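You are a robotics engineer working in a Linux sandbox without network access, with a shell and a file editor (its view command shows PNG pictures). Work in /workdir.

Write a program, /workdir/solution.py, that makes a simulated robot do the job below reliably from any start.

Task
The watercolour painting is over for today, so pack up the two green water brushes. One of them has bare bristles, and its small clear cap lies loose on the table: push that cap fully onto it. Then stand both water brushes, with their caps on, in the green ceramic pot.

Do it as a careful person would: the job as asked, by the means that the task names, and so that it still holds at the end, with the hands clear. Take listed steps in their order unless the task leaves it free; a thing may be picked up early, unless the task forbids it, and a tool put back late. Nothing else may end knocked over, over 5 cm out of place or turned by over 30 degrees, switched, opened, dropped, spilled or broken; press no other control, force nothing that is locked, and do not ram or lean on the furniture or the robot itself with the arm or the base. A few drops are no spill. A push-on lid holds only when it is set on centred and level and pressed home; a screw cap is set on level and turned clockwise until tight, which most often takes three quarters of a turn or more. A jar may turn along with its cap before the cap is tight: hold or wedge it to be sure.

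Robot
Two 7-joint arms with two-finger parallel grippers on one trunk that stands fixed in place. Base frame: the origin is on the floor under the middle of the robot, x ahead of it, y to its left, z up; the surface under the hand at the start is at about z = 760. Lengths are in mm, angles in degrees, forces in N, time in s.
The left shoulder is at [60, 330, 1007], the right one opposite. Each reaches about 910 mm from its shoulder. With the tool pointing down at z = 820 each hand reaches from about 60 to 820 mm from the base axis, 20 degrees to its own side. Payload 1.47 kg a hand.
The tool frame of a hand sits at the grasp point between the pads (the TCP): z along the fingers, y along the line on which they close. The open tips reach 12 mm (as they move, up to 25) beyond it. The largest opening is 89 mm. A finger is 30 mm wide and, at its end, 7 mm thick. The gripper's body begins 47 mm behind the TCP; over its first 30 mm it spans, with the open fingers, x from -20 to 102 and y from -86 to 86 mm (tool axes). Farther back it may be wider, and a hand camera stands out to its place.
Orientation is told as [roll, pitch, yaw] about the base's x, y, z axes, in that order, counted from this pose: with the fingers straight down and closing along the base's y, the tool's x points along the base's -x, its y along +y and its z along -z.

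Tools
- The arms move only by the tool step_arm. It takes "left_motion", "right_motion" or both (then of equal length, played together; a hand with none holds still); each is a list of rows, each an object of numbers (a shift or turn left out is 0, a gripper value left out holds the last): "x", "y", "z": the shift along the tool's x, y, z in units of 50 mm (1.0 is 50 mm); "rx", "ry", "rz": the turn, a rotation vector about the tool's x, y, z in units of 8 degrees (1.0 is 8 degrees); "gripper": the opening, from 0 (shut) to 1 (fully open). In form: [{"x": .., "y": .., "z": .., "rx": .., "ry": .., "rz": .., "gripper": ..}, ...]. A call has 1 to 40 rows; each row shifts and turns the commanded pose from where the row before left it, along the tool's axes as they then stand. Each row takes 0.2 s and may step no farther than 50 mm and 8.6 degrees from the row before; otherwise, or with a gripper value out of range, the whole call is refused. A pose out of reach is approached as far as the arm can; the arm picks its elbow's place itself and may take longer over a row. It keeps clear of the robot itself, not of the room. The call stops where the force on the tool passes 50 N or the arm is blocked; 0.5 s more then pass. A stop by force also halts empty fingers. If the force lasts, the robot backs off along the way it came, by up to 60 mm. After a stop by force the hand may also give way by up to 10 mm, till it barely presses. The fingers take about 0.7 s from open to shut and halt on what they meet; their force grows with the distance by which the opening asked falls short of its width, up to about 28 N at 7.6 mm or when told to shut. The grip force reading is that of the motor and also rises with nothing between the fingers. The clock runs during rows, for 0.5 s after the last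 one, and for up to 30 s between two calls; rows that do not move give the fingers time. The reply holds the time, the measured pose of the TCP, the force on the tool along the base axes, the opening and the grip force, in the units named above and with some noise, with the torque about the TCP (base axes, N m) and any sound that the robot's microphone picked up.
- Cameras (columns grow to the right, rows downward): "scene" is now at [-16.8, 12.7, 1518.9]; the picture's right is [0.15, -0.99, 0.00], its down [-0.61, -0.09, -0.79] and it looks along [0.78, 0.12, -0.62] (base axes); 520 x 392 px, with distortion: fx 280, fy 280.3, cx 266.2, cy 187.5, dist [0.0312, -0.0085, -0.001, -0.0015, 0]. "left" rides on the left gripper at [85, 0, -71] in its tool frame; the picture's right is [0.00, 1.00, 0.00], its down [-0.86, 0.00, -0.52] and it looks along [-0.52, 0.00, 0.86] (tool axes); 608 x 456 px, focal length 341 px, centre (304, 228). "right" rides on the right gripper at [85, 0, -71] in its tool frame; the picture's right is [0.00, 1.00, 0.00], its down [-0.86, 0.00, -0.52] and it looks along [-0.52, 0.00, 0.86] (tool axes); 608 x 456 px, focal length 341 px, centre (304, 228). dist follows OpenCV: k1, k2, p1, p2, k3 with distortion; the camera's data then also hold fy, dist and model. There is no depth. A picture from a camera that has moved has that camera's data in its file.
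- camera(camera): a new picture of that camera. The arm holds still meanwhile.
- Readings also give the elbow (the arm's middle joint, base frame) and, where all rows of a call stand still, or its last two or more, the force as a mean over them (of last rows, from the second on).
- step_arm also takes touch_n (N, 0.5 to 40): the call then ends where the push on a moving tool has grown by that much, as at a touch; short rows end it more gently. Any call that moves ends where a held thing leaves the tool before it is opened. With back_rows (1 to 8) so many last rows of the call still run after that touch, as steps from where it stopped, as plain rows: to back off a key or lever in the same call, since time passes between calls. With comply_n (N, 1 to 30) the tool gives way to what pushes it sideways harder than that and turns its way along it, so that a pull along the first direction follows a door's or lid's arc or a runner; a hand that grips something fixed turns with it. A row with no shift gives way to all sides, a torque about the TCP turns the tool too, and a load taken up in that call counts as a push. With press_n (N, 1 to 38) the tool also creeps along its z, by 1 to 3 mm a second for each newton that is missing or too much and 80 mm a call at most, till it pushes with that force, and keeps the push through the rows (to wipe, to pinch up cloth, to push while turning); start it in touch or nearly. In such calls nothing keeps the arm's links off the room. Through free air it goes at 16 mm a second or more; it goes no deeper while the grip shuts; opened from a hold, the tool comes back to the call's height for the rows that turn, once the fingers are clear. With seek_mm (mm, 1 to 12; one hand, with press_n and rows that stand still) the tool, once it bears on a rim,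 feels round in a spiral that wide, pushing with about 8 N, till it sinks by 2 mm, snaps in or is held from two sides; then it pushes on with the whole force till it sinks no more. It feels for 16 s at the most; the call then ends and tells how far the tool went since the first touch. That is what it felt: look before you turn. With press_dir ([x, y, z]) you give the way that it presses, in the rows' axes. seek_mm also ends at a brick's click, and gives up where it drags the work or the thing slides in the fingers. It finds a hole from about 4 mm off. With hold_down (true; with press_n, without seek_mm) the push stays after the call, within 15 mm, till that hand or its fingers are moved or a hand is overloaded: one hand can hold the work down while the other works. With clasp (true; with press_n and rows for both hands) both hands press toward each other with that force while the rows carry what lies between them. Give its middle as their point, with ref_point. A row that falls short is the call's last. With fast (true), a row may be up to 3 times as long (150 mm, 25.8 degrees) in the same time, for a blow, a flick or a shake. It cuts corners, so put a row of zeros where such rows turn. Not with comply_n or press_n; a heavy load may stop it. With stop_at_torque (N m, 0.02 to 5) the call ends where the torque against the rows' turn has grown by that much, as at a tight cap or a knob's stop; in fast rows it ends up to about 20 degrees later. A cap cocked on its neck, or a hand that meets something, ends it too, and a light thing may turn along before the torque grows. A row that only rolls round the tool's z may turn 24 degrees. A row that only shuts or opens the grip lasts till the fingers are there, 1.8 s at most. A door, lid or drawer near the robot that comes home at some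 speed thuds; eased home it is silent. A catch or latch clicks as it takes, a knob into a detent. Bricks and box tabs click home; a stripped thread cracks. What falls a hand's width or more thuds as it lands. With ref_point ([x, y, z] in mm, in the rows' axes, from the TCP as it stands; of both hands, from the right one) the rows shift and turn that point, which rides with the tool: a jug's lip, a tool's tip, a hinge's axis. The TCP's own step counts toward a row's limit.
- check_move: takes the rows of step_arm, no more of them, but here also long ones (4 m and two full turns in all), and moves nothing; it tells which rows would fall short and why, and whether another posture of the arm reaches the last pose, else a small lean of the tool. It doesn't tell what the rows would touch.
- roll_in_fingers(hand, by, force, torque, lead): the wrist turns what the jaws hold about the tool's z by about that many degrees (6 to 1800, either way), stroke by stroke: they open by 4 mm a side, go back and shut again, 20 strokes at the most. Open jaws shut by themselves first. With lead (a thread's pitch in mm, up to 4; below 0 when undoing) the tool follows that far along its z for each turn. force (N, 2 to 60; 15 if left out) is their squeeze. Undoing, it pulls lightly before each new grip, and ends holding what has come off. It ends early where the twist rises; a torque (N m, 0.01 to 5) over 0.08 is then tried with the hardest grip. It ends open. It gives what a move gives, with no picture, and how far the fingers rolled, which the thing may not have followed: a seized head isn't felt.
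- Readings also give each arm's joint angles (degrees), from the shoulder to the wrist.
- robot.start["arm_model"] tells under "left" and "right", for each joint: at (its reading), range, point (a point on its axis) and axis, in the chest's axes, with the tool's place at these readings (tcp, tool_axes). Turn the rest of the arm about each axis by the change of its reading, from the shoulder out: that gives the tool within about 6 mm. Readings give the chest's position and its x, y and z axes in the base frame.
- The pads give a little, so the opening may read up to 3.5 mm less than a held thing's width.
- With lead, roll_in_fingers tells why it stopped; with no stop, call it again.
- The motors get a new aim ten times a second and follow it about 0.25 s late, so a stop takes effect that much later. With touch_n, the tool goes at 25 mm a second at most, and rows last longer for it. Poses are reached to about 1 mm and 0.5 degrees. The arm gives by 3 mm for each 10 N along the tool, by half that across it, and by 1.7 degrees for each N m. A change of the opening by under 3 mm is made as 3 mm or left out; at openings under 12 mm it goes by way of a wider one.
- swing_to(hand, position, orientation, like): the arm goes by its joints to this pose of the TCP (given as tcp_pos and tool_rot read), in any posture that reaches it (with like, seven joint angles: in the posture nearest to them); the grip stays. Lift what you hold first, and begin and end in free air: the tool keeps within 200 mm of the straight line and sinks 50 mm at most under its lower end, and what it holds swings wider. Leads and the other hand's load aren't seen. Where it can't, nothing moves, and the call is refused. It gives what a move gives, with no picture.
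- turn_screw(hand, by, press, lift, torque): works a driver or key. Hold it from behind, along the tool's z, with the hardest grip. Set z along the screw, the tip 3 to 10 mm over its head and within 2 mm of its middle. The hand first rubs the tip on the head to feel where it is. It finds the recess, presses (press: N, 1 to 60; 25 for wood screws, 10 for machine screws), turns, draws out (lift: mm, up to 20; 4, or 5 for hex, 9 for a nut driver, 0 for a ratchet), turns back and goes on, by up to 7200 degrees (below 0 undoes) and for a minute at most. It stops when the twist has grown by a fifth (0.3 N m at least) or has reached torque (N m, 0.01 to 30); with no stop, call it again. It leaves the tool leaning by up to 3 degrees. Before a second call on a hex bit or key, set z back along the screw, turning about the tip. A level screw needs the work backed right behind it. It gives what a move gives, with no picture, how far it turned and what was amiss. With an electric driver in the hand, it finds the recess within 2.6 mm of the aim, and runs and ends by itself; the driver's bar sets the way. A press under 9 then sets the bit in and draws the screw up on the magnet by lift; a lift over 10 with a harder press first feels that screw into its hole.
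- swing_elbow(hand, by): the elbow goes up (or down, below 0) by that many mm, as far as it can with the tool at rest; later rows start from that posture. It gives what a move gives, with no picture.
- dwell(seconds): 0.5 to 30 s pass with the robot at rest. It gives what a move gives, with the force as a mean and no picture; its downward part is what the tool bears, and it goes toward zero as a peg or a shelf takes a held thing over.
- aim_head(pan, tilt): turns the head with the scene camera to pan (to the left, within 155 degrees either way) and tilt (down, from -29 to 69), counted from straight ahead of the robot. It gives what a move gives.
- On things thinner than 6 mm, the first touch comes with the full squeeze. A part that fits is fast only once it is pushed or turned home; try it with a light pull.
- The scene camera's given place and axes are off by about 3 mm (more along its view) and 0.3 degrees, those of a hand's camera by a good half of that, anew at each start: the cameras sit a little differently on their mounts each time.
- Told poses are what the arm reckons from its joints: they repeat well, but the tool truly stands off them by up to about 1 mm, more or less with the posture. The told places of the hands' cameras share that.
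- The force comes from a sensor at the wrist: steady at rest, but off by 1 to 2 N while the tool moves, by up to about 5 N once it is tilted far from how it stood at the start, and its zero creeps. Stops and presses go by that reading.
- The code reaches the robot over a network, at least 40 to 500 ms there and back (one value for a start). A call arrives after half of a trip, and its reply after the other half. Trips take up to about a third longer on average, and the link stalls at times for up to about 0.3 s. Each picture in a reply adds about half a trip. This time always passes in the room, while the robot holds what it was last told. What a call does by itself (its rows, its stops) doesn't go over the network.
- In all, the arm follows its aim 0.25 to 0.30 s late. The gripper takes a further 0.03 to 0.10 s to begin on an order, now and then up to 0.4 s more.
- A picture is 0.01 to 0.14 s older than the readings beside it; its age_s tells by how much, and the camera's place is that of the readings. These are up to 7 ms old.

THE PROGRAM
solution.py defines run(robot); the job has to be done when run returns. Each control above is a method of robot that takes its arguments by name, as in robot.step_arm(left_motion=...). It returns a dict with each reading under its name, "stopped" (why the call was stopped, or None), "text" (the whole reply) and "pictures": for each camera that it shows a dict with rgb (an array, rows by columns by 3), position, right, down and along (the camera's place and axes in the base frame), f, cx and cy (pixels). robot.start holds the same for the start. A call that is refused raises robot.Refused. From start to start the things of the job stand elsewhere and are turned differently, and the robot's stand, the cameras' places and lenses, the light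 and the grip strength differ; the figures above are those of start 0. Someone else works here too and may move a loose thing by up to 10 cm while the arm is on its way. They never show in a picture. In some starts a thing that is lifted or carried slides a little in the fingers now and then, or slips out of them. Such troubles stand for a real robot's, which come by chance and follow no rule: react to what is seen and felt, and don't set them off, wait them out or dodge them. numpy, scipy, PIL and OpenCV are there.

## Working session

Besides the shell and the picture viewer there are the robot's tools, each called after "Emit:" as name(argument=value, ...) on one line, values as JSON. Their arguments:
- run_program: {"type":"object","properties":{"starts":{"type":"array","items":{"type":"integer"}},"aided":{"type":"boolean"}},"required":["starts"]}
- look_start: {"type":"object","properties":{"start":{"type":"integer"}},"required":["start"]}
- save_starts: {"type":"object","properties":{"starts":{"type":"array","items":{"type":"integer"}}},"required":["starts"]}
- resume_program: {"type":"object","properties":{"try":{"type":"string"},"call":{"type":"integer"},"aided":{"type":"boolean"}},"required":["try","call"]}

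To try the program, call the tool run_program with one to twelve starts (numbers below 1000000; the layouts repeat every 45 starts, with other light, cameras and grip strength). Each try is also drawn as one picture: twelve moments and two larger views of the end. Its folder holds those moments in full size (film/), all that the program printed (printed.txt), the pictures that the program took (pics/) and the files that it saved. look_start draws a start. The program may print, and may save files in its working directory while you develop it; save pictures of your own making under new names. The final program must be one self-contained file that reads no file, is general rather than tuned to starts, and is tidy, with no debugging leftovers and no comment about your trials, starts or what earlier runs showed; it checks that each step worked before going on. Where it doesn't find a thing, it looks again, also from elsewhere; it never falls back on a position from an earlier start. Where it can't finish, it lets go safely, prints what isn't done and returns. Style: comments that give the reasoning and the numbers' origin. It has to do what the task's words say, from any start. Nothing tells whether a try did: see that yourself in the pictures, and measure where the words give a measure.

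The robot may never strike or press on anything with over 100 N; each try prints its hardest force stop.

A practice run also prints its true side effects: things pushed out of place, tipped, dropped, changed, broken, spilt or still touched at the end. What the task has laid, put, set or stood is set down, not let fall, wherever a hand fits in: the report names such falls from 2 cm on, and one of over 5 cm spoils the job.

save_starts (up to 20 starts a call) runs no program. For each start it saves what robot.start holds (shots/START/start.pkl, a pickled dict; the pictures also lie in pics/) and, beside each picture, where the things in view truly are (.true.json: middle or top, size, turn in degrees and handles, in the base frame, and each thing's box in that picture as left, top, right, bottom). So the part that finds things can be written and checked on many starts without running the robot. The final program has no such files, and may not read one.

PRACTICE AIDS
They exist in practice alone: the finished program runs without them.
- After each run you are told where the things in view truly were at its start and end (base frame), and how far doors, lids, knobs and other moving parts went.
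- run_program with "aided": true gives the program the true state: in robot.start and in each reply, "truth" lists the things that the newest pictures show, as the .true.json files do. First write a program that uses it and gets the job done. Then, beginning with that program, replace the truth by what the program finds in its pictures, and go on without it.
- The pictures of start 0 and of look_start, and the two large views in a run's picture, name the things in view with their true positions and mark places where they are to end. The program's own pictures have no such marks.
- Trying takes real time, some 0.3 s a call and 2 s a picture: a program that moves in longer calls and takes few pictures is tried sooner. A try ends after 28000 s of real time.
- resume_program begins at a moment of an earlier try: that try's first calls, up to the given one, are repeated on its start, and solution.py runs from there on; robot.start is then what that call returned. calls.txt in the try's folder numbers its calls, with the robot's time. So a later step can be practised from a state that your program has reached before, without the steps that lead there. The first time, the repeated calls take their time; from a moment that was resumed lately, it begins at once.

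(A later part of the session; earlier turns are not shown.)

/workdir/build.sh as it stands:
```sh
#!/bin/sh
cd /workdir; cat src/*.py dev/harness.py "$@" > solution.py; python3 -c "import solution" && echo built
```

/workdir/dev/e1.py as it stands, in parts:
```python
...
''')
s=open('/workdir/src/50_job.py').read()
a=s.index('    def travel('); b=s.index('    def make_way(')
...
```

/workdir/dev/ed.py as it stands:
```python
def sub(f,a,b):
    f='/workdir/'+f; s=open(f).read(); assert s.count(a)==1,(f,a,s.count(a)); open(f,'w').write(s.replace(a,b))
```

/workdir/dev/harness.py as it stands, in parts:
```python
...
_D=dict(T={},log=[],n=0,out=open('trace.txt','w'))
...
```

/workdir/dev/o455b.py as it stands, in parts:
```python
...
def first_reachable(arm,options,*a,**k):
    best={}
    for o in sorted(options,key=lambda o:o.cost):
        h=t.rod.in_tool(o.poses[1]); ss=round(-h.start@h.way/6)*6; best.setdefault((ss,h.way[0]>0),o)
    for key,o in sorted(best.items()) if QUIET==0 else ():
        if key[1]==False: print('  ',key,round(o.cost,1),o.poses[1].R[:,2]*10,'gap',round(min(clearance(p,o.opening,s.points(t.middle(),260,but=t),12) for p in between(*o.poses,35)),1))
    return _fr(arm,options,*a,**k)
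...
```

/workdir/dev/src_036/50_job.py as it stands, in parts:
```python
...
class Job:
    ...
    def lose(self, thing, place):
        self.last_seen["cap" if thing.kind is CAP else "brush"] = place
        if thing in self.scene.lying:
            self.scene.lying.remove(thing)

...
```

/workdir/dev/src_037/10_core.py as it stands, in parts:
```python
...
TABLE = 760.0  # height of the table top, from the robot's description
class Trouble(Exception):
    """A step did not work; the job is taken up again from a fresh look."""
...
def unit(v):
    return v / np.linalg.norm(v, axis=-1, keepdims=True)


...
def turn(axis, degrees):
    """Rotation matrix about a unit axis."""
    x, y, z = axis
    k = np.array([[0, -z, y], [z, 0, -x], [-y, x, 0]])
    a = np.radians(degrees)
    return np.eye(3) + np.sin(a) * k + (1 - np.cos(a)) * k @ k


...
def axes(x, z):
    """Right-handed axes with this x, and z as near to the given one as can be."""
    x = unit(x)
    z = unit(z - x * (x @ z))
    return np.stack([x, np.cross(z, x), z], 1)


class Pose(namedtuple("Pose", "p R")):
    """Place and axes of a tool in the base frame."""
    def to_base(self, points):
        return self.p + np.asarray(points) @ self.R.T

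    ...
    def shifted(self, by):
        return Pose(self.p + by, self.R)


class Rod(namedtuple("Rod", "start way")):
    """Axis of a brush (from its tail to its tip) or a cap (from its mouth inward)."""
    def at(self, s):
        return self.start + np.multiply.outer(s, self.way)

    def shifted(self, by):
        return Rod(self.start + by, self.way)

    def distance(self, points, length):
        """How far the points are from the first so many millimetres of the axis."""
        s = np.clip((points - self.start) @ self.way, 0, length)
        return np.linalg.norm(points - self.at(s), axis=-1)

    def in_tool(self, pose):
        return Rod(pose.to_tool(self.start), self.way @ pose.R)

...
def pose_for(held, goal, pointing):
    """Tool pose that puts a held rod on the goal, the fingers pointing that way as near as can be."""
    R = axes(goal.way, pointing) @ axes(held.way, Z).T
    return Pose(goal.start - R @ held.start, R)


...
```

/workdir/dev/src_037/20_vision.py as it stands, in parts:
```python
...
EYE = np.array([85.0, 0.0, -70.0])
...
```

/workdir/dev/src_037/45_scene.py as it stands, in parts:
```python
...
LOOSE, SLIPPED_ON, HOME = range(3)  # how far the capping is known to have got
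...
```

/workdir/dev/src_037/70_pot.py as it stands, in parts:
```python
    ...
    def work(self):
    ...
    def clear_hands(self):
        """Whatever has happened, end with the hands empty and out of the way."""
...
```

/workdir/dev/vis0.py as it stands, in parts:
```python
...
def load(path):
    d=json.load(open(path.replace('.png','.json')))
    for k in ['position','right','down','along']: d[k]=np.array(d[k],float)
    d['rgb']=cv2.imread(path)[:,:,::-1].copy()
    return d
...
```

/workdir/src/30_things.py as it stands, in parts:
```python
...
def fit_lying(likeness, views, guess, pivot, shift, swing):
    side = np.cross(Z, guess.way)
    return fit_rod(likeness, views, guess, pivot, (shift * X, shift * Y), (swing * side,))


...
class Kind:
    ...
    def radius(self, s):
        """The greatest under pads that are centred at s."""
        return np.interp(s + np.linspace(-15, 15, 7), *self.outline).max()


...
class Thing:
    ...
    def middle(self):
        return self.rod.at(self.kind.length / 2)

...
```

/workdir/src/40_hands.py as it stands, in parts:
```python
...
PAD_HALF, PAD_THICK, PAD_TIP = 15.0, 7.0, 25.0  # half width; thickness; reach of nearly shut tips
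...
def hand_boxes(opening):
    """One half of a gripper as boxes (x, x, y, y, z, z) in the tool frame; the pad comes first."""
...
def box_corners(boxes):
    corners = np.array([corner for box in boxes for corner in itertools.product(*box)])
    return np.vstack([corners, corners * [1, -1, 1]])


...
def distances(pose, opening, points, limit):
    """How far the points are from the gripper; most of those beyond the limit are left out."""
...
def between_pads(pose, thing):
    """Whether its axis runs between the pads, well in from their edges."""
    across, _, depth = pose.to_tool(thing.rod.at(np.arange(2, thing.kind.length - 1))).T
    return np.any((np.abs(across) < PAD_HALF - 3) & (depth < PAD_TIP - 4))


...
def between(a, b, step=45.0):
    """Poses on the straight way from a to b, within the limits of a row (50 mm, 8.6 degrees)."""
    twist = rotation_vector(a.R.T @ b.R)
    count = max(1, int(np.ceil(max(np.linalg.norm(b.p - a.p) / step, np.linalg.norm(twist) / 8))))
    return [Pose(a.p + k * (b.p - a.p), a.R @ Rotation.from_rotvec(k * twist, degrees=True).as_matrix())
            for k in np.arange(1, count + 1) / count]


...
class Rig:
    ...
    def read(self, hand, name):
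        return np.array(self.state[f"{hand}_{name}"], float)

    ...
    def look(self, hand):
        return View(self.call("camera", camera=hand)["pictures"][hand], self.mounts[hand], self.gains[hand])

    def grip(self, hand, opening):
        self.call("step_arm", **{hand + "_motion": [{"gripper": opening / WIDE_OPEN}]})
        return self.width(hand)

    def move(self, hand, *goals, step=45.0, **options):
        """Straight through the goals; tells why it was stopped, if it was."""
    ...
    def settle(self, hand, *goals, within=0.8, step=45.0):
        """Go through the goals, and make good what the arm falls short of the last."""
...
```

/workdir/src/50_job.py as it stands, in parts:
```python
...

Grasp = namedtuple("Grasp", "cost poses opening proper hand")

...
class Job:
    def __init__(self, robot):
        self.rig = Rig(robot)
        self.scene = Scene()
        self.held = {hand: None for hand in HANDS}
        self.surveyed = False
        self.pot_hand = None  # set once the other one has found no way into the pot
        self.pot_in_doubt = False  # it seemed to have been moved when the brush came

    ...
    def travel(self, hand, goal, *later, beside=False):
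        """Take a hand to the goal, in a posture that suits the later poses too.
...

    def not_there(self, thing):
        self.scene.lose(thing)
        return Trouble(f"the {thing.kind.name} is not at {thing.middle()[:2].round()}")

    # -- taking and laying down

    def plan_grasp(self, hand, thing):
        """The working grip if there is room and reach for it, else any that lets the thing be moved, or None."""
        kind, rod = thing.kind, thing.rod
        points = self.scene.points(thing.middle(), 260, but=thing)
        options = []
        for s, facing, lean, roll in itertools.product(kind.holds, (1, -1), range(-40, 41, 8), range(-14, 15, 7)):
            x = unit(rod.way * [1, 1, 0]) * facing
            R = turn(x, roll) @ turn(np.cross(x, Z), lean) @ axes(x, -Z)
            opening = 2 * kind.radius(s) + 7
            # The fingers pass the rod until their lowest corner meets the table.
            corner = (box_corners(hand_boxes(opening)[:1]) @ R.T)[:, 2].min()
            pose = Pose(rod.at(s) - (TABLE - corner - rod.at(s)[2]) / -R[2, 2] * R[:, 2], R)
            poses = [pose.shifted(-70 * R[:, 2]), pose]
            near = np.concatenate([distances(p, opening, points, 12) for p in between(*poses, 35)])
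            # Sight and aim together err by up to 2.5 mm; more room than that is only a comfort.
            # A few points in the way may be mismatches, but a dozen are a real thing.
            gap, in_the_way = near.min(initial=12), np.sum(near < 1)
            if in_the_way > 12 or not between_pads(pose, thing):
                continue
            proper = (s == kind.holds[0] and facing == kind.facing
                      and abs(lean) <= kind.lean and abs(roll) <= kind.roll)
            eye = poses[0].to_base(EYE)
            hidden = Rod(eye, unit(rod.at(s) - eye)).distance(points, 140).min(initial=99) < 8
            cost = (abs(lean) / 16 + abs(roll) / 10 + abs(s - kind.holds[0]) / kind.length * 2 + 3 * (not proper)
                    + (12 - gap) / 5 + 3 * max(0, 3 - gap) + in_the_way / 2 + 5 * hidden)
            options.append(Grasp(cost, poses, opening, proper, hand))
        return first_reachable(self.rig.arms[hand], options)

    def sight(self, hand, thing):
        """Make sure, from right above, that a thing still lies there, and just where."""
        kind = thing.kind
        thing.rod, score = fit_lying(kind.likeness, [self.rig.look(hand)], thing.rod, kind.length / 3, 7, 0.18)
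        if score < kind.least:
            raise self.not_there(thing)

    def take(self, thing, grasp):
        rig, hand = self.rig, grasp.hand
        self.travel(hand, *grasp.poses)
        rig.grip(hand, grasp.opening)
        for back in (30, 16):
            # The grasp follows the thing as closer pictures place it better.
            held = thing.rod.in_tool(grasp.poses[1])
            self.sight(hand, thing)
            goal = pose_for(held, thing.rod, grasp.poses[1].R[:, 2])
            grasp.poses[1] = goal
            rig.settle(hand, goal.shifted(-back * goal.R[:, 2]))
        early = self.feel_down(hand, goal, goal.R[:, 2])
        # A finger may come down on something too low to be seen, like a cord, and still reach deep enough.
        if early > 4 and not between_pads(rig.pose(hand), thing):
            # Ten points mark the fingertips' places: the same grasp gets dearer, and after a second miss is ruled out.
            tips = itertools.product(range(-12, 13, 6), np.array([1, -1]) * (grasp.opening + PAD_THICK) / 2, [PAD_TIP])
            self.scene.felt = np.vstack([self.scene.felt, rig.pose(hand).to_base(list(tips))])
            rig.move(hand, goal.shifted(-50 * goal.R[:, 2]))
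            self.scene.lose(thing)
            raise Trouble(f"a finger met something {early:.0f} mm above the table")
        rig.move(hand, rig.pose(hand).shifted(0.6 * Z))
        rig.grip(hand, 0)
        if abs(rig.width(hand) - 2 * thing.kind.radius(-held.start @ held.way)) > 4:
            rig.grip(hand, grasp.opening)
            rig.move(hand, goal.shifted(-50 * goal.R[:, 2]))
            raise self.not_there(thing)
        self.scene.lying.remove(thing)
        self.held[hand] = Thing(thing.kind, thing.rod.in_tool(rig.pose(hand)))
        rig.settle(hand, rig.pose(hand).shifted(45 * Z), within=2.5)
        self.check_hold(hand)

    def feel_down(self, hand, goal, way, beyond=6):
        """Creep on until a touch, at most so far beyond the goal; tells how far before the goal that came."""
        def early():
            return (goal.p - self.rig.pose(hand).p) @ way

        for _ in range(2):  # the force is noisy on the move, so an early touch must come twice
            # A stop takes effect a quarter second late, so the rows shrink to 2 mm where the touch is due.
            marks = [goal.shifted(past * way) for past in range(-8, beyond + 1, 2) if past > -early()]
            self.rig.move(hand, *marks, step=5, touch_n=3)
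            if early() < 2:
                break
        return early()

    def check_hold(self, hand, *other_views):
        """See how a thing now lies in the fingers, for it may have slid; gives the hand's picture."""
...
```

```bash
cd /workdir; python3 - <<'E'
s=open('src/50_job.py').read()
a=s.index('    def plan_grasp'); b=s.index('    def sight')
s=s[:a]+'''    def plan_grasp(self, hand, thing):
        """The working grip if there is room and reach for it, else any that lets the thing be moved, or None."""
        kind, rod = thing.kind, thing.rod
        points = self.scene.points(thing.middle(), 260, but=thing)

        def toll(grasp):
            near = np.concatenate([distances(pose, grasp.opening, points, 12) for pose in between(*grasp.poses, 35)])
            gap, in_the_way = near.min(initial=12), np.sum(near < 1)
            if in_the_way > 12:  # a few points may be mismatches, but a dozen are a real thing
                return np.inf
            eye = grasp.poses[0].to_base(EYE)
            hidden = Rod(eye, unit(rod.at(grasp.hold) - eye)).distance(points, 140).min(initial=99) < 8
            # Sight and aim together err by up to 2.5 mm; more room than that is only a comfort.
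            return (12 - gap) / 5 + 3 * max(0, 3 - gap) + in_the_way / 2 + 5 * hidden

        options = []
        for s, facing, lean, roll in itertools.product(kind.holds, (1, -1), range(-40, 41, 8), range(-14, 15, 7)):
            x = unit(rod.way * [1, 1, 0]) * facing
            R = turn(x, roll) @ turn(np.cross(x, Z), lean) @ axes(x, -Z)
            opening = 2 * kind.radius(s) + 7
            # The fingers pass the rod until their lowest corner meets the table.
            corner = (box_corners(hand_boxes(opening)[:1]) @ R.T)[:, 2].min()
            pose = Pose(rod.at(s) - (TABLE - corner - rod.at(s)[2]) / -R[2, 2] * R[:, 2], R)
            if between_pads(pose, thing):  # a leaning pad has only a corner down, and may miss it
                proper = (s == kind.holds[0] and facing == kind.facing
                          and abs(lean) <= kind.lean and abs(roll) <= kind.roll)
                cost = abs(lean) / 16 + abs(roll) / 10 + abs(s - kind.holds[0]) / kind.length * 2 + 3 * (not proper)
                options.append(Grasp(cost, [pose.shifted(-70 * R[:, 2]), pose], s, opening, proper, hand))
        return first_reachable(self.rig.arms[hand], options, tries=400, toll=toll)

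'''+s[b:]
s=s.replace('"cost poses opening proper hand"','"cost poses hold opening proper hand"')
open('src/50_job.py','w').write(s)
E
sed -i 's/^QUIET=0/QUIET=1/' dev/o455b.py; python3 dev/o455b.py; grep -n "Grasp(\|plan_grasp" src/*.py; cat src/60_cap.py
```

```text
0.5415647029876709
chosen 1.0 134 [ 2.7 -0.5 -9.6]
6.477646350860596
chosen 6.6 156 [ 5.6  1.  -8.2]
5.436011075973511
chosen 2.4 135 [ 2.3 -2.8 -9.3]
5.642142057418823
chosen 5.0 16 [ 1.4 -0.3 -9.9]
5.8572986125946045
chosen 4.7 53 [ 0.2  1.2 -9.9]
5.761236667633057
chosen 6.3 112 [ 4.4  1.4 -8.9]
src/50_job.py:220:    def plan_grasp(self, hand, thing):
src/50_job.py:247:                options.append(Grasp(cost, [pose.shifted(-70 * R[:, 2]), pose], s, opening, proper, hand))
src/50_job.py:404:        grasps = [self.plan_grasp(hand, thing) for hand, thing in work]
src/50_job.py:407:                grasp = grasp or self.plan_grasp(OTHER[hand], thing)

    # -- putting the cap on

    def cap_pose(self, cap_hand, holder, gap, back=0.0):
        """Pose of the cap's hand with the mouth that far from its seat, or drawn back from there.

        The hands stand a quarter turn apart round the brush, so that
        each camera sees the sideways error to which the other is blind.
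        """
        brush = self.held[OTHER[cap_hand]].rod.in_base(holder)
        pointing = -SIDE[cap_hand] * holder.R[:, 1]
        return pose_for(self.held[cap_hand].rod, Rod(brush.at(SEAT + gap) - back * pointing, brush.way), pointing)

    def showing_pose(self, cap_hand, holder, back=0.0):
        """Pose of the cap's hand that shows the mouth to the other hand's camera, beside the bristles."""
        shown = Rod(np.array([60, (28 + back) * SIDE[cap_hand], 42]), turn(Y, -60) @ X)
        return pose_for(self.held[cap_hand].rod, shown.in_base(holder), -SIDE[cap_hand] * holder.R[:, 1])

    def plan_meeting(self, brush_hand, cap_hand):
        """Pose of the brush's hand for the capping: where what slips falls only a little, and onto the table."""
        # With the brush aslant, neither wrist has to bring its camera round to the robot's
        # side; with its hand leaning to its own side, the arms stay apart.
        way = heading(135 * SIDE[cap_hand])
        pointing = turn(way, -20 * SIDE[cap_hand]) @ -Z
        options = []
        for seat in itertools.product((400, 450, 500, 550), range(-160, 161, 80), (880, 920, 970, 1020)):
            seat = np.array(seat, float)
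            holder = pose_for(self.held[brush_hand].rod, Rod(seat - SEAT * way, way), pointing)
            poses = [self.showing_pose(cap_hand, holder, 60), self.cap_pose(cap_hand, holder, 45, 28),
                     self.cap_pose(cap_hand, holder, 0)]
            points = self.scene.points(seat, 400)
            work = [(brush_hand, holder)] + [(cap_hand, pose) for pose in poses]
            if all(room(pose, 30, self.held[hand], points) > 30 for hand, pose in work):
                over_pot = max(0, 150 - np.linalg.norm((seat - self.scene.pot)[:2]))
                over_edge = max(0, self.scene.near_edge() + 200 - seat[0])
                cost = (seat[2] - TABLE) / 60 + (over_pot + over_edge) / 30 + np.linalg.norm(seat[:2] - [520, 0]) / 300
                options.append((cost + self.rig.arms[brush_hand].posture([holder])[0], poses, holder))
        best = first_reachable(self.rig.arms[cap_hand], options)
        if best is None:
            raise Trouble("there is no room to bring the hands together")
        return best[2]

    def measure_cap(self, brush_hand, cap_hand):
        """Its own camera gives the line of sight to the mouth; the other, how deep it sits in the fingers."""
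        rig, cap = self.rig, self.held[cap_hand]
        self.check_hold(cap_hand)
        view = self.check_hold(brush_hand).within(rig.pose(cap_hand))
        across = unit(np.cross(Z, view.eye - cap.rod.start))
        seen, score = fit_rod(ring_likeness, [view], cap.rod, 0, (9 * Z, 7 * across))
        if score < 0.45:
            raise Trouble("the cap's mouth can't be made out")
        sight = cap.rod.start - EYE - rig.mounts[cap_hand]
        cap.rod = Rod(cap.rod.start + sight * (seen.start[2] - cap.rod.start[2]) / sight[2], cap.rod.way)

    def check_grips(self, brush_hand, cap_hand):
        """Both must still lie so that the pads bear the push and keep out of the way."""
        cap, brush = self.held[cap_hand].rod, self.held[brush_hand].rod
        square = -3.5 < cap.start[0] - PAD_HALF < 7 and cap.start[2] < PAD_TIP - 2.5 and abs(cap.way[2]) < 0.25
        # The cap tapers, so the opening tells of a long slide too: at the mouth it reads 12 to 12.5.
        if not square or self.rig.width(cap_hand) < 11.5:
            raise Trouble("the cap has shifted in the fingers")
        middle = -brush.start @ brush.way
        if not (50 < middle < 80 and brush.at(middle)[2] < PAD_TIP - 2 and abs(brush.way[2]) < 0.3):
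            raise Trouble("the brush has shifted in the fingers")

    def measure_brush(self, brush_hand, cap_hand):
        """From the cap's camera, which sees bristles and mouth in one picture, and from the side."""
        cap, brush = self.held[cap_hand], self.held[brush_hand]
        view = self.rig.look(cap_hand)
        cap.rod, ring = fit_rod(mouth_likeness, [view.within(view.tool)], cap.rod, 0, (3 * X, 2 * Y), trust=0.08)
        brush.rod, score = fit_rod(brush_likeness, [view.within(self.rig.pose(brush_hand))], brush.rod, SEAT,
                                   (5 * X, 8 * Z), (0.1 * Z,), first=4000)
        if min(ring, score) < 0.25:
            raise Trouble("the brush can't be made out before the cap")

    def gap(self, brush_hand, cap_hand):
        brush, cap = (self.held[hand].rod.in_base(self.rig.pose(hand)) for hand in (brush_hand, cap_hand))
        return float((cap.start - brush.at(SEAT)) @ brush.way)

    def line_up(self, brush_hand, cap_hand):
        """The line of the brush as it is now held; nothing may be touching the cap's hand."""
        holder = self.rig.pose(brush_hand)
        poses = {brush_hand: holder, cap_hand: self.cap_pose(cap_hand, holder, 0)}
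        way = self.held[brush_hand].rod.in_base(holder).way
        return Line(brush_hand, cap_hand, way, poses, self.rig.mean_force(cap_hand))

    def thread(self, brush_hand, cap_hand):
        """Line the two up and slip the cap over the bristles; tells whether it got as far as its seat."""
        rig = self.rig
        clear = BRUSH_LENGTH - SEAT + 9
        rig.settle(cap_hand, self.showing_pose(cap_hand, rig.pose(brush_hand)))
        self.measure_cap(brush_hand, cap_hand)
        self.check_grips(brush_hand, cap_hand)
        holder = rig.pose(brush_hand)
        rig.settle(cap_hand, self.cap_pose(cap_hand, holder, clear + 6, 28), self.cap_pose(cap_hand, holder, clear))
        self.measure_brush(brush_hand, cap_hand)
        holder = rig.pose(brush_hand)
        rig.settle(cap_hand, self.cap_pose(cap_hand, holder, clear - 4), within=0.5)
        line = self.line_up(brush_hand, cap_hand)
        # The rim catches on the bristles about 27 mm before the seat, on the nib
        # at 9 to 13 and on the spigot at 6 or 7; only a touch later than that is the seat.
        for _ in range(2):
            rig.move(cap_hand, self.cap_pose(cap_hand, holder, -4), step=4, touch_n=3.5)
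            if self.gap(brush_hand, cap_hand) < 4.5:
                self.press(line, 7)  # enough to keep it there when the fingers open
                self.press(line, 0)
                return True
        self.draw_apart(brush_hand, cap_hand)
        return False

    def draw_apart(self, brush_hand, cap_hand):
        holder, clear = self.rig.pose(brush_hand), BRUSH_LENGTH - SEAT + 15
        self.rig.move(cap_hand, *(self.cap_pose(cap_hand, holder, clear, back) for back in (0, 30)), step=20)

    def press(self, line, wanted):
        """Push the hands together along the line (or pull) until the force is as wanted or something gives.

        A wrist gives about 0.4 mm and 0.13 degrees for each newton, which would cock the cap;
        so the force goes up some 3 N at a time, and each step puts both hands back in line.
        Tells the force that was borne at the end.
        """
        rig = self.rig

        def force():
            return float((rig.read(line.cap_hand, "wrist_force") - line.unloaded) @ line.way)

        def span():
            return (rig.pose(line.cap_hand).p - rig.pose(line.brush_hand).p) @ line.way

        unloading = wanted == 0
        least, most = span() - 20, span() + 3
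        for _ in range(32):
            if abs(wanted - force()) < 0.6 or not (unloading or least < span() < most):
                break
            if force() > 8:  # in firm touch: the snap takes 2 mm, and more is a slide in the fingers
                least = max(least, span() - 3.5)
            step = np.clip(0.45 * (wanted - force()), -3.5, 1.6)
            motions = {}
            for hand, sign in ((line.cap_hand, -1), (line.brush_hand, 1)):
                now, start = rig.pose(hand), line.poses[hand]
                goal = start.shifted(line.way * ((now.p - start.p) @ line.way + sign * step))
                motions[hand + "_motion"] = rows_along([now, goal]) + [{}]
            reply = rig.call("step_arm", **motions)
            if not unloading and (reply["stopped"] or reply.get("heard")):
                line.snapped = "snap" in str(reply.get("heard"))
                break
        return force()

    def regrip(self, brush_hand, cap_hand, s):
        """Open the cap's hand, take it along the brush till the pads' middle is at s, and shut it; gives the line."""
        rig = self.rig
        rig.grip(cap_hand, 32)  # wide enough to pass the end of a cocked cap
        self.check_hold(brush_hand, rig.look(cap_hand))  # a push may have moved the brush in the fingers
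        self.held[cap_hand] = cap_in_fingers(s - SEAT)
        goal = self.cap_pose(cap_hand, rig.pose(brush_hand), 0)
        abreast = goal.shifted(goal.to_tool(rig.pose(cap_hand).p)[0] * goal.R[:, 0])
        rig.settle(cap_hand, abreast, goal)
        line = self.line_up(brush_hand, cap_hand)
        rig.grip(cap_hand, 0)
        return line

    def push_home(self, brush_hand, cap_hand):
        """Seat the cap; tells whether it went home and then bears a light pull."""
        for last_try in (False, False, True):
            # A push fit takes up to about 35 N, which is also where the cap slides through the pads.
            # The edge of the shut fingers on its end can't slide, and lets the cap line itself up.
            line = self.regrip(brush_hand, cap_hand, SEAT + CAP_LENGTH + PAD_HALF + 7)
            firm = self.press(line, 44) > 37 or line.snapped  # the robot stops itself at 50 N
            self.press(line, 0)
            # A loose cap may jam and bear the pull too, so that test alone is only the last resort.
            if firm or last_try:
                # The pads keep clear of the collar; a seated cap bears 5 N at least.
                line = self.regrip(brush_hand, cap_hand, SEAT + PAD_HALF + 4)
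                if self.rig.width(cap_hand) < 5:
                    raise Trouble("the cap has come off")
                holds = self.press(line, -3.6) < -2.8
                self.press(line, 0 if holds else 5)
                if holds:
                    return True
        return False

    def withdraw(self, hand):
        """Let go of what the other hand holds too, and back away from it."""
        self.let_go(hand)
        now = self.rig.pose(hand)
        self.rig.move(hand, now.shifted(-70 * now.R[:, 2]))

    def put_cap_on(self, brush_hand, cap_hand):
        """Ends with the capped brush in the cap's hand. If that hand comes empty, the cap is on and is only pressed."""
        rig = self.rig
        is_on = self.held[cap_hand] is None
        if is_on:  # the moves are planned as for a cap in the working grip
            self.held[cap_hand] = cap_in_fingers(CAP.holds[0])
        holder = self.plan_meeting(brush_hand, cap_hand)
        self.travel(brush_hand, holder)
        self.travel(cap_hand, self.showing_pose(cap_hand, holder, 60), self.cap_pose(cap_hand, holder, 45, 28),
                    self.cap_pose(cap_hand, holder, 0), beside=True)
        if is_on:
            rig.settle(cap_hand, self.cap_pose(cap_hand, holder, 45, 28))
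        elif not any(self.thread(brush_hand, cap_hand) for _ in range(3)):
            raise Trouble("the cap does not go over the bristles")
        self.scene.cap_state = SLIPPED_ON
        try:
            holds = self.push_home(brush_hand, cap_hand)
            if holds:
                # A cap that was on already may be the other brush's own, so then the doubt stays.
                self.scene.cap_state = SLIPPED_ON if is_on else HOME
                self.regrip(brush_hand, cap_hand, CAPPED.holds[0])
        except Trouble:
            self.withdraw(cap_hand)
            raise
        if not holds:
            self.draw_apart(brush_hand, cap_hand)
            raise Trouble("the cap does not hold")
        cap = self.held[cap_hand].rod
        self.held[cap_hand] = Thing(CAPPED, Rod(cap.at(-SEAT), cap.way))
        self.withdraw(brush_hand)
```

```bash
cd /workdir; cat > dev/p455.py <<'E'

def _main(robot):
    j=Job(robot); _D['job']=j; _D['rig']=j.rig
    d=pickle.load(open('/workdir/dev/s455.pkl','rb')); s=j.scene
    s.clutter,s.wood,s.pot=d['clutter'],d['wood'],d['pot']; s.cap_state=HOME; j.surveyed=True
    j.rig.mounts,j.rig.gains=d['mounts'],d['gains']; s.last_seen['brush']=np.array([670,210,760.])
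    try: j.work()
    except Missing as m: print('missing',m)
    finally: j.clear_hands()
    print(len(s.standing))
_D['main']=_main
E
./build.sh dev/p455.py
```

```text
built
```

Emit:
resume_program(try="037_start455", call=316, aided=true)

```text
start 455: the program ran to its end; ended at 583 s after 91 calls; force stops 0; side effects: none; picture: runs/038_start455/film.png
truly, at the start (base frame, mm): painting water brush middle [652.0, -182.0, 768.0], turned -179.0 degrees; spare water brush middle [705.0, 197.0, 768.0], turned -79.0 degrees; black gesso jar lid middle [669.0, 270.0, 814.0], turned 5.0 degrees; black gesso jar middle [669.0, 270.0, 789.0], turned 5.0 degrees; spare water brush cap middle [646.0, 185.0, 771.0], turned -79.0 degrees; upper clip handle middle [712.0, 235.0, 770.0], turned to -0.0 degrees (shut 0.0, open 24.0); wide letter clip middle [715.0, 231.0, 764.0], turned -142.0 degrees; heat tool switch middle [719.0, 375.0, 804.0], slid to 0.0 (shut 0.0, open 8.0); brush pot middle [566.0, -180.0, 810.0], turned -19.0 degrees; matte medium cap middle [844.0, 218.0, 863.0], turned -38.0 degrees; painting water brush cap middle [750.0, 180.0, 765.0], turned -112.0 degrees; heat tool middle [722.0, 411.0, 782.0], turned 86.0 degrees; matte medium bottle middle [844.0, 218.0, 814.0], turned -38.0 degrees; stamped watercolour card middle [667.0, -9.0, 760.0], its own corners [[584.0, 87.0, 760.0], [593.0, -131.0, 760.0], [722.0, -125.0, 760.0], [794.0, 96.0, 760.0]], 100% lying open; journal cover middle [883.0, 315.0, 786.0], turned to -0.0 degrees (shut 0.0, open 189.0); art journal middle [883.0, 317.0, 772.0], turned -97.0 degrees
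truly, at the end (base frame, mm): spare water brush middle [553.0, -182.0, 831.0], turned -48.0 degrees; flat gesso brush middle [659.0, 534.0, 765.0], turned -2.0 degrees; white art board middle [660.0, -500.0, 761.0], turned -3.0 degrees; heat tool cord middle [695.0, 541.0, 767.0]; black ink pad lid middle [660.0, -720.0, 774.0], turned -94.0 degrees; black ink pad middle [660.0, -720.0, 767.0], turned -94.0 degrees; painting water brush cap middle [550.0, -217.0, 898.0], turned -3.0 degrees; heat tool middle [722.0, 411.0, 782.0], turned 86.0 degrees; spare water brush cap middle [531.0, -207.0, 881.0], turned -48.0 degrees; black gesso jar lid middle [669.0, 270.0, 814.0], turned 5.0 degrees; black gesso jar middle [669.0, 270.0, 789.0], turned 5.0 degrees; quarter sheet of kitchen paper middle [730.0, -346.0, 760.0], its own corners [[669.0, -298.0, 760.0], [682.0, -407.0, 760.0], [791.0, -395.0, 760.0], [778.0, -285.0, 760.0]], 100% lying open; brush pot middle [566.0, -180.0, 810.0], turned -19.0 degrees; peony rubber stamp middle [840.0, -575.0, 771.0], turned -95.0 degrees; sprig rubber stamp middle [830.0, -470.0, 771.0], turned -86.0 degrees
truly, parts that move: upper clip handle turns from 0 (shut) to 24 (open) degrees: -0 at the start, -0 to -0 on the way, -0 at the end; heat tool switch slides from 0 (shut) to 8 (open) mm: 0 at the start, 0 to 0 on the way, 0 at the end; journal cover turns from 0 (shut) to 189 (open) degrees: -0 at the start, -0 to -0 on the way, -0 at the end
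Trying again: the left arm was stopped: stopped in row 2 (left hand): the held thing left the tool; the commanded pose is now the measured one.
2
```

```bash
cd /workdir; cat runs/038_start455/trace.txt | cut -c1-260
```

```text
[4 452] look_into_pot 340 [ 567.18 -178.82  860.  ] ['capped brush [ 562.1 -183.8  770. ] [-0.21 -0.17  0.96]']
[8 459] inspect 380 0.0 [670. 210. 760.] ['capped brush [750.4 194.9 764.4] [-0.98  0.19  0.05]']
[12 465] inspect [675. 210. 768.] ['capped brush [750.4 195.1 764.4] [-0.98  0.19  0.05]']
[12 465] plan_grasp left capped brush cost 1.0 proper True [121.   -0.   59.4] z[ 0.27 -0.05 -0.96]
[15 471] sight left capped brush [750.1 194.8 764.4] [-0.98  0.2   0.05] [0.64]
[17 472] sight left capped brush [750.1 196.2 764.4] [-0.98  0.18  0.05] [0.61]
[20 477] feel_down left early 5.9
[23 480] STOP stopped in row 2 (left hand): the held thing left the tool; the commanded pose is now the measured one
[23 480] TROUBLE the left arm was stopped: stopped in row 2 (left hand): the held thing left the tool; the commanded pose is now the measured one
[24 481] empty_hands 
[28 485] look_into_pot 340 [ 567.19 -178.96  860.  ] ['capped brush [ 562.4 -184.1  770. ] [-0.21 -0.17  0.96]']
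[34 496] inspect 380 0.0 [675. 211. 760.] ['capped brush [746.  192.5 764.4] [-0.97  0.22  0.05]']
[38 502] inspect [671. 209. 768.] ['capped brush [746.4 193.2 764.4] [-0.98  0.21  0.05]']
[38 502] plan_grasp left capped brush cost 1.0 proper True [121.    0.   59.4] z[ 0.27 -0.06 -0.96]
[41 508] sight left capped brush [746.1 192.7 764.4] [-0.97  0.22  0.05] [0.63]
[43 509] sight left capped brush [746.3 194.5 764.4] [-0.98  0.19  0.05] [0.61]
[46 514] feel_down left early 4.5
[50 517] check_hold left capped brush c[51.9 -0.6 40.6] w[-0.94  0.01 -0.33] 12.4 true[51.2 -1.4 41.2][-0.94  0.02 -0.33] [0.69, 0.66]
[50 517] plan_standing left n9 foot [  5.  26. -93.] way [-0.3  -0.17  0.94] z[-0.33 -0.74 -0.59] wait [ 365. -260.  828.] cpu 16.2
[51 537] park right 
[51 537] way left [614. 221. 838.] [614. 221. 873.] [490. -20. 903.] [ 365. -260.  933.] [ 365. -260.  828.] cpu 0.9
[55 550] park right 
[55 550] watch left [ 639. -456. 1033.]
[56 550] check_hold left capped brush c[53.7 -0.6 40.2] w[-0.94  0.01 -0.33] 12.4 true[52.3 -0.5 40.9][-0.94  0.01 -0.33] [0.6]
[59 562] feel_down left early 0.1
[59 562] put_in left 
[63 572] park left 
[67 577] look_into_pot 380 [ 567.11 -178.97  860.  ] ['capped brush [ 580.6 -152.1  770. ] [-0.38 -0.41  0.83]', 'capped brush [ 560.1 -187.3  770. ] [-0.08 -0.22  0.97]']
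[67 577] empty_hands 
[67 577] park left 
[68 583] park right 
```

View /workdir/runs/038_start455/film.png

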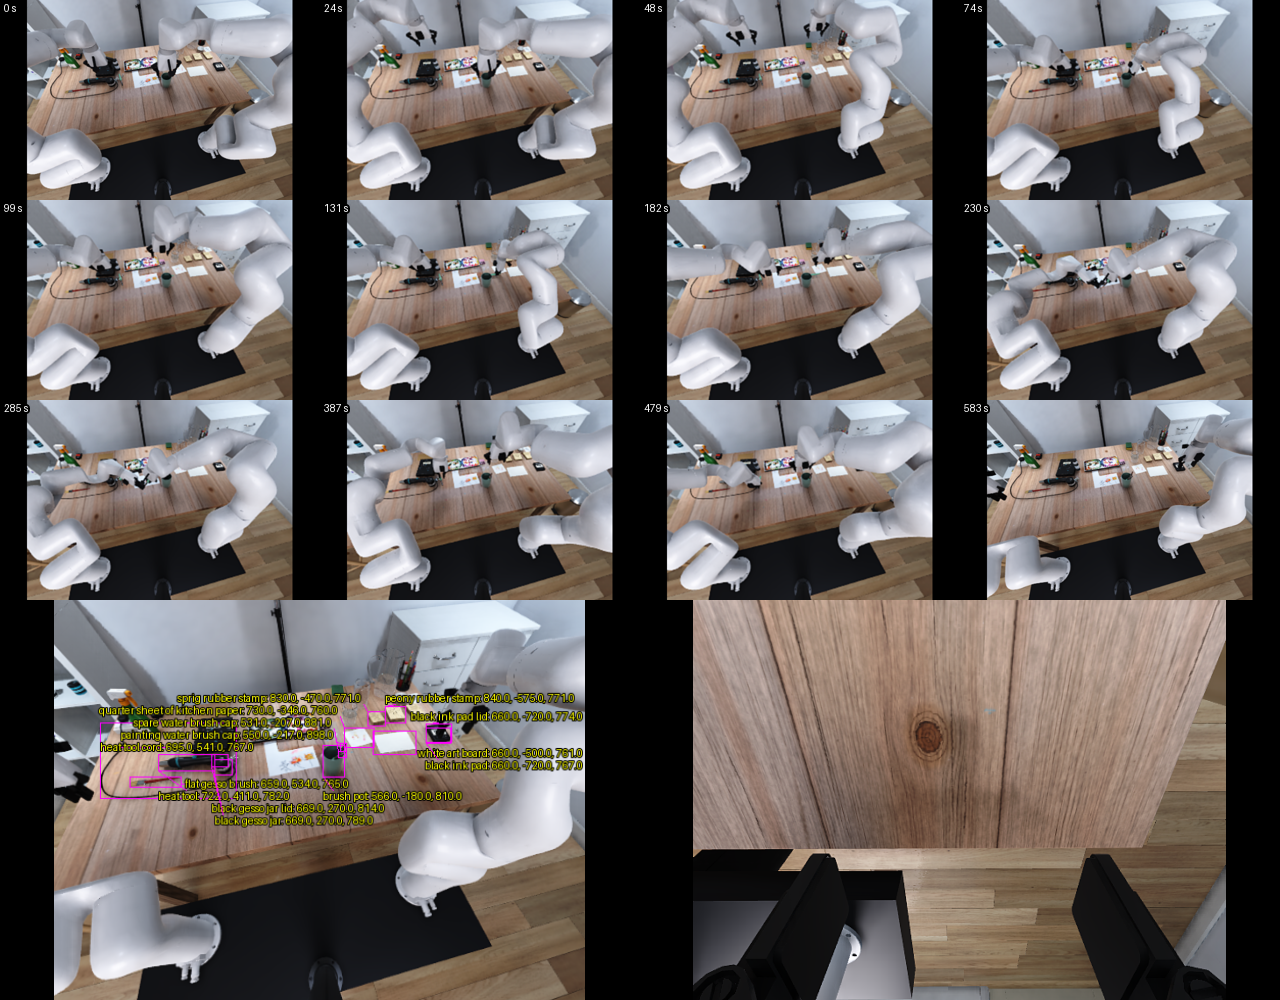

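```bash
cd /workdir; python3 - <<'E'
import sys; sys.path.insert(0,'/workdir/dev')
from ed import sub
s=open('src/50_job.py').read()
a=s.index('    def sight'); b=s.index('    def feel_down')
s=s[:a]+'''    def sight(self, hand, thing):
        """Make sure, from right above, that a thing still lies there, and just where."""
        kind = thing.kind
        thing.rod, score = fit_lying(kind.likeness, [self.rig.look(hand)], thing.rod, kind.length / 3, 7, 0.18)
        if score < kind.least:
            raise Trouble(f"the {kind.name} is not at {thing.middle()[:2].round()}")

    def close_on(self, thing, grasp):
        """Go down on a thing by sight and by feel, and shut the fingers."""
        rig, hand, goal = self.rig, grasp.hand, grasp.poses[1]
        held = thing.rod.in_tool(goal)
        for back in (30, 16):
            # The grasp follows the thing as closer pictures place it better.
            self.sight(hand, thing)
            goal = pose_for(held, thing.rod, goal.R[:, 2])
            above = goal.shifted(-back * goal.R[:, 2])
            if rig.move(hand, above, touch_n=6):
                break
            rig.settle(hand, above)
        else:
            self.feel_down(hand, goal, goal.R[:, 2])
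        early = (goal.p - rig.pose(hand).p) @ goal.R[:, 2]
        if early > 4:
            # Something unseen is under a fingertip. If it is as low as a cord, the pads may still reach deep enough.
            tips = [(x, side * (grasp.opening + PAD_THICK) / 2, PAD_TIP) for x in (-12, 0, 12) for side in (1, -1)]
            self.scene.felt = np.vstack([self.scene.felt, rig.pose(hand).to_base(tips)])
            if not between_pads(rig.pose(hand), thing):
                raise Trouble(f"a finger met something {early:.0f} mm above the table")
        rig.move(hand, rig.pose(hand).shifted(0.6 * Z))
        if abs(rig.grip(hand, 0) - 2 * thing.kind.radius(-held.start @ held.way)) > 4:
            raise Trouble(f"the fingers did not close on the {thing.kind.name}")

    def take(self, thing, grasp):
        rig, hand = self.rig, grasp.hand
        self.failed_from.append(grasp.poses[0].to_base(EYE))  # until it has worked
        self.travel(hand, *grasp.poses)
        rig.grip(hand, grasp.opening)
        try:
            self.close_on(thing, grasp)
        except Trouble:
            self.scene.lose(thing)
            rig.grip(hand, grasp.opening)
            rig.move(hand, grasp.poses[0])
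            raise
        self.scene.lying.remove(thing)
        self.held[hand] = Thing(thing.kind, thing.rod.in_tool(rig.pose(hand)))
        rig.settle(hand, rig.pose(hand).shifted(45 * Z), within=2.5)
        self.check_hold(hand)
        self.failed_from.pop()

'''+s[b:]
open('src/50_job.py','w').write(s)
sub('src/50_job.py','''    def not_there(self, thing):
        self.scene.lose(thing)
        return Trouble(f"the {thing.kind.name} is not at {thing.middle()[:2].round()}")

''','')
sub('src/50_job.py','''        self.surveyed = False
''','''        self.surveyed = False
        self.failed_from = []  # the camera's place at each grasp that failed, so that the next one differs
''')
sub('src/50_job.py','''            # Sight and aim together err by up to 2.5 mm; more room than that is only a comfort.
            return (12 - gap) / 5 + 3 * max(0, 3 - gap) + in_the_way / 2 + 5 * hidden
''','''            failures = sum(np.exp(-np.linalg.norm(eye - place) / 30) for place in self.failed_from)
            # Sight and aim together err by up to 2.5 mm; more room than that is only a comfort.
            return (12 - gap) / 5 + 3 * max(0, 3 - gap) + in_the_way / 2 + 5 * hidden + 2.5 * failures
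''')
E
grep -n "not_there" src/*.py; awk 'length>120{print FILENAME": "FNR}' src/*.py; ./build.sh dev/p455.py
```

```text
built
```

Emit:
resume_program(try="037_start455", call=316, aided=true)

```text
start 455: the program ran to its end; ended at 550 s after 58 calls; force stops 0; side effects: none; picture: runs/039_start455/film.png
truly, at the start (base frame, mm): painting water brush middle [652.0, -182.0, 768.0], turned -179.0 degrees; spare water brush middle [705.0, 197.0, 768.0], turned -79.0 degrees; black gesso jar lid middle [669.0, 270.0, 814.0], turned 5.0 degrees; black gesso jar middle [669.0, 270.0, 789.0], turned 5.0 degrees; spare water brush cap middle [646.0, 185.0, 771.0], turned -79.0 degrees; upper clip handle middle [712.0, 235.0, 770.0], turned to -0.0 degrees (shut 0.0, open 24.0); wide letter clip middle [715.0, 231.0, 764.0], turned -142.0 degrees; heat tool switch middle [719.0, 375.0, 804.0], slid to 0.0 (shut 0.0, open 8.0); brush pot middle [566.0, -180.0, 810.0], turned -19.0 degrees; matte medium cap middle [844.0, 218.0, 863.0], turned -38.0 degrees; painting water brush cap middle [750.0, 180.0, 765.0], turned -112.0 degrees; heat tool middle [722.0, 411.0, 782.0], turned 86.0 degrees; matte medium bottle middle [844.0, 218.0, 814.0], turned -38.0 degrees; stamped watercolour card middle [667.0, -9.0, 760.0], its own corners [[584.0, 87.0, 760.0], [593.0, -131.0, 760.0], [722.0, -125.0, 760.0], [794.0, 96.0, 760.0]], 100% lying open; journal cover middle [883.0, 315.0, 786.0], turned to -0.0 degrees (shut 0.0, open 189.0); art journal middle [883.0, 317.0, 772.0], turned -97.0 degrees
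truly, at the end (base frame, mm): spare water brush middle [554.0, -181.0, 831.0], turned -70.0 degrees; flat gesso brush middle [659.0, 534.0, 765.0], turned -2.0 degrees; white art board middle [660.0, -500.0, 761.0], turned -3.0 degrees; heat tool cord middle [695.0, 540.0, 767.0]; black ink pad lid middle [660.0, -720.0, 774.0], turned -94.0 degrees; black ink pad middle [660.0, -720.0, 767.0], turned -94.0 degrees; painting water brush cap middle [546.0, -216.0, 898.0], turned -3.0 degrees; heat tool middle [722.0, 411.0, 782.0], turned 86.0 degrees; spare water brush cap middle [529.0, -203.0, 881.0], turned -70.0 degrees; black gesso jar lid middle [669.0, 270.0, 814.0], turned 5.0 degrees; black gesso jar middle [669.0, 270.0, 789.0], turned 5.0 degrees; quarter sheet of kitchen paper middle [730.0, -346.0, 760.0], its own corners [[669.0, -298.0, 760.0], [682.0, -407.0, 760.0], [791.0, -395.0, 760.0], [778.0, -285.0, 760.0]], 100% lying open; brush pot middle [566.0, -180.0, 810.0], turned -19.0 degrees; peony rubber stamp middle [840.0, -575.0, 771.0], turned -95.0 degrees; sprig rubber stamp middle [830.0, -470.0, 771.0], turned -86.0 degrees
truly, parts that move: upper clip handle turns from 0 (shut) to 24 (open) degrees: -0 at the start, -0 to -0 on the way, -0 at the end; heat tool switch slides from 0 (shut) to 8 (open) mm: 0 at the start, 0 to 0 on the way, 0 at the end; journal cover turns from 0 (shut) to 189 (open) degrees: -0 at the start, -0 to -0 on the way, -0 at the end
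2
```

```bash
cd /workdir; cut -c1-200 runs/039_start455/trace.txt | head -12; cat src/*.py > solution.py; python3 -c "import solution; print('ok')"
```

```text
[4 452] look_into_pot 340 [ 567.25 -179.07  860.  ] ['capped brush [ 562.4 -183.8  770. ] [-0.21 -0.17  0.96]']
[8 459] inspect 380 0.0 [670. 210. 760.] ['capped brush [750.4 194.6 764.4] [-0.98  0.19  0.05]']
[12 466] inspect [675. 210. 768.] ['capped brush [750.7 195.1 764.4] [-0.98  0.19  0.05]']
[12 466] plan_grasp left capped brush cost 1.0 proper True [121.   -0.   59.4] z[ 0.27 -0.05 -0.96]
[15 471] sight left capped brush [750.2 195.1 764.4] [-0.98  0.19  0.05] [0.63]
[18 475] sight left capped brush [750.6 195.7 764.4] [-0.98  0.18  0.05] [0.62]
[22 481] feel_down left early 5.7
[26 484] check_hold left capped brush c[51.8 -1.  41.3] w[-0.94  0.02 -0.33] 12.0 true[51.  -2.2 40.5][-0.95  0.02 -0.33] [0.71, 0.67]
[26 484] plan_standing left n9 foot [  5.  26. -93.] way [-0.3  -0.17  0.94] z[-0.33 -0.74 -0.59] wait [ 365. -260.  829.] cpu 16.5
[27 504] park right 
[27 504] way left [618. 220. 839.] [618. 220. 874.] [491. -20. 904.] [ 365. -260.  934.] [ 365. -260.  829.] cpu 0.9
[31 517] park right 
ok
```

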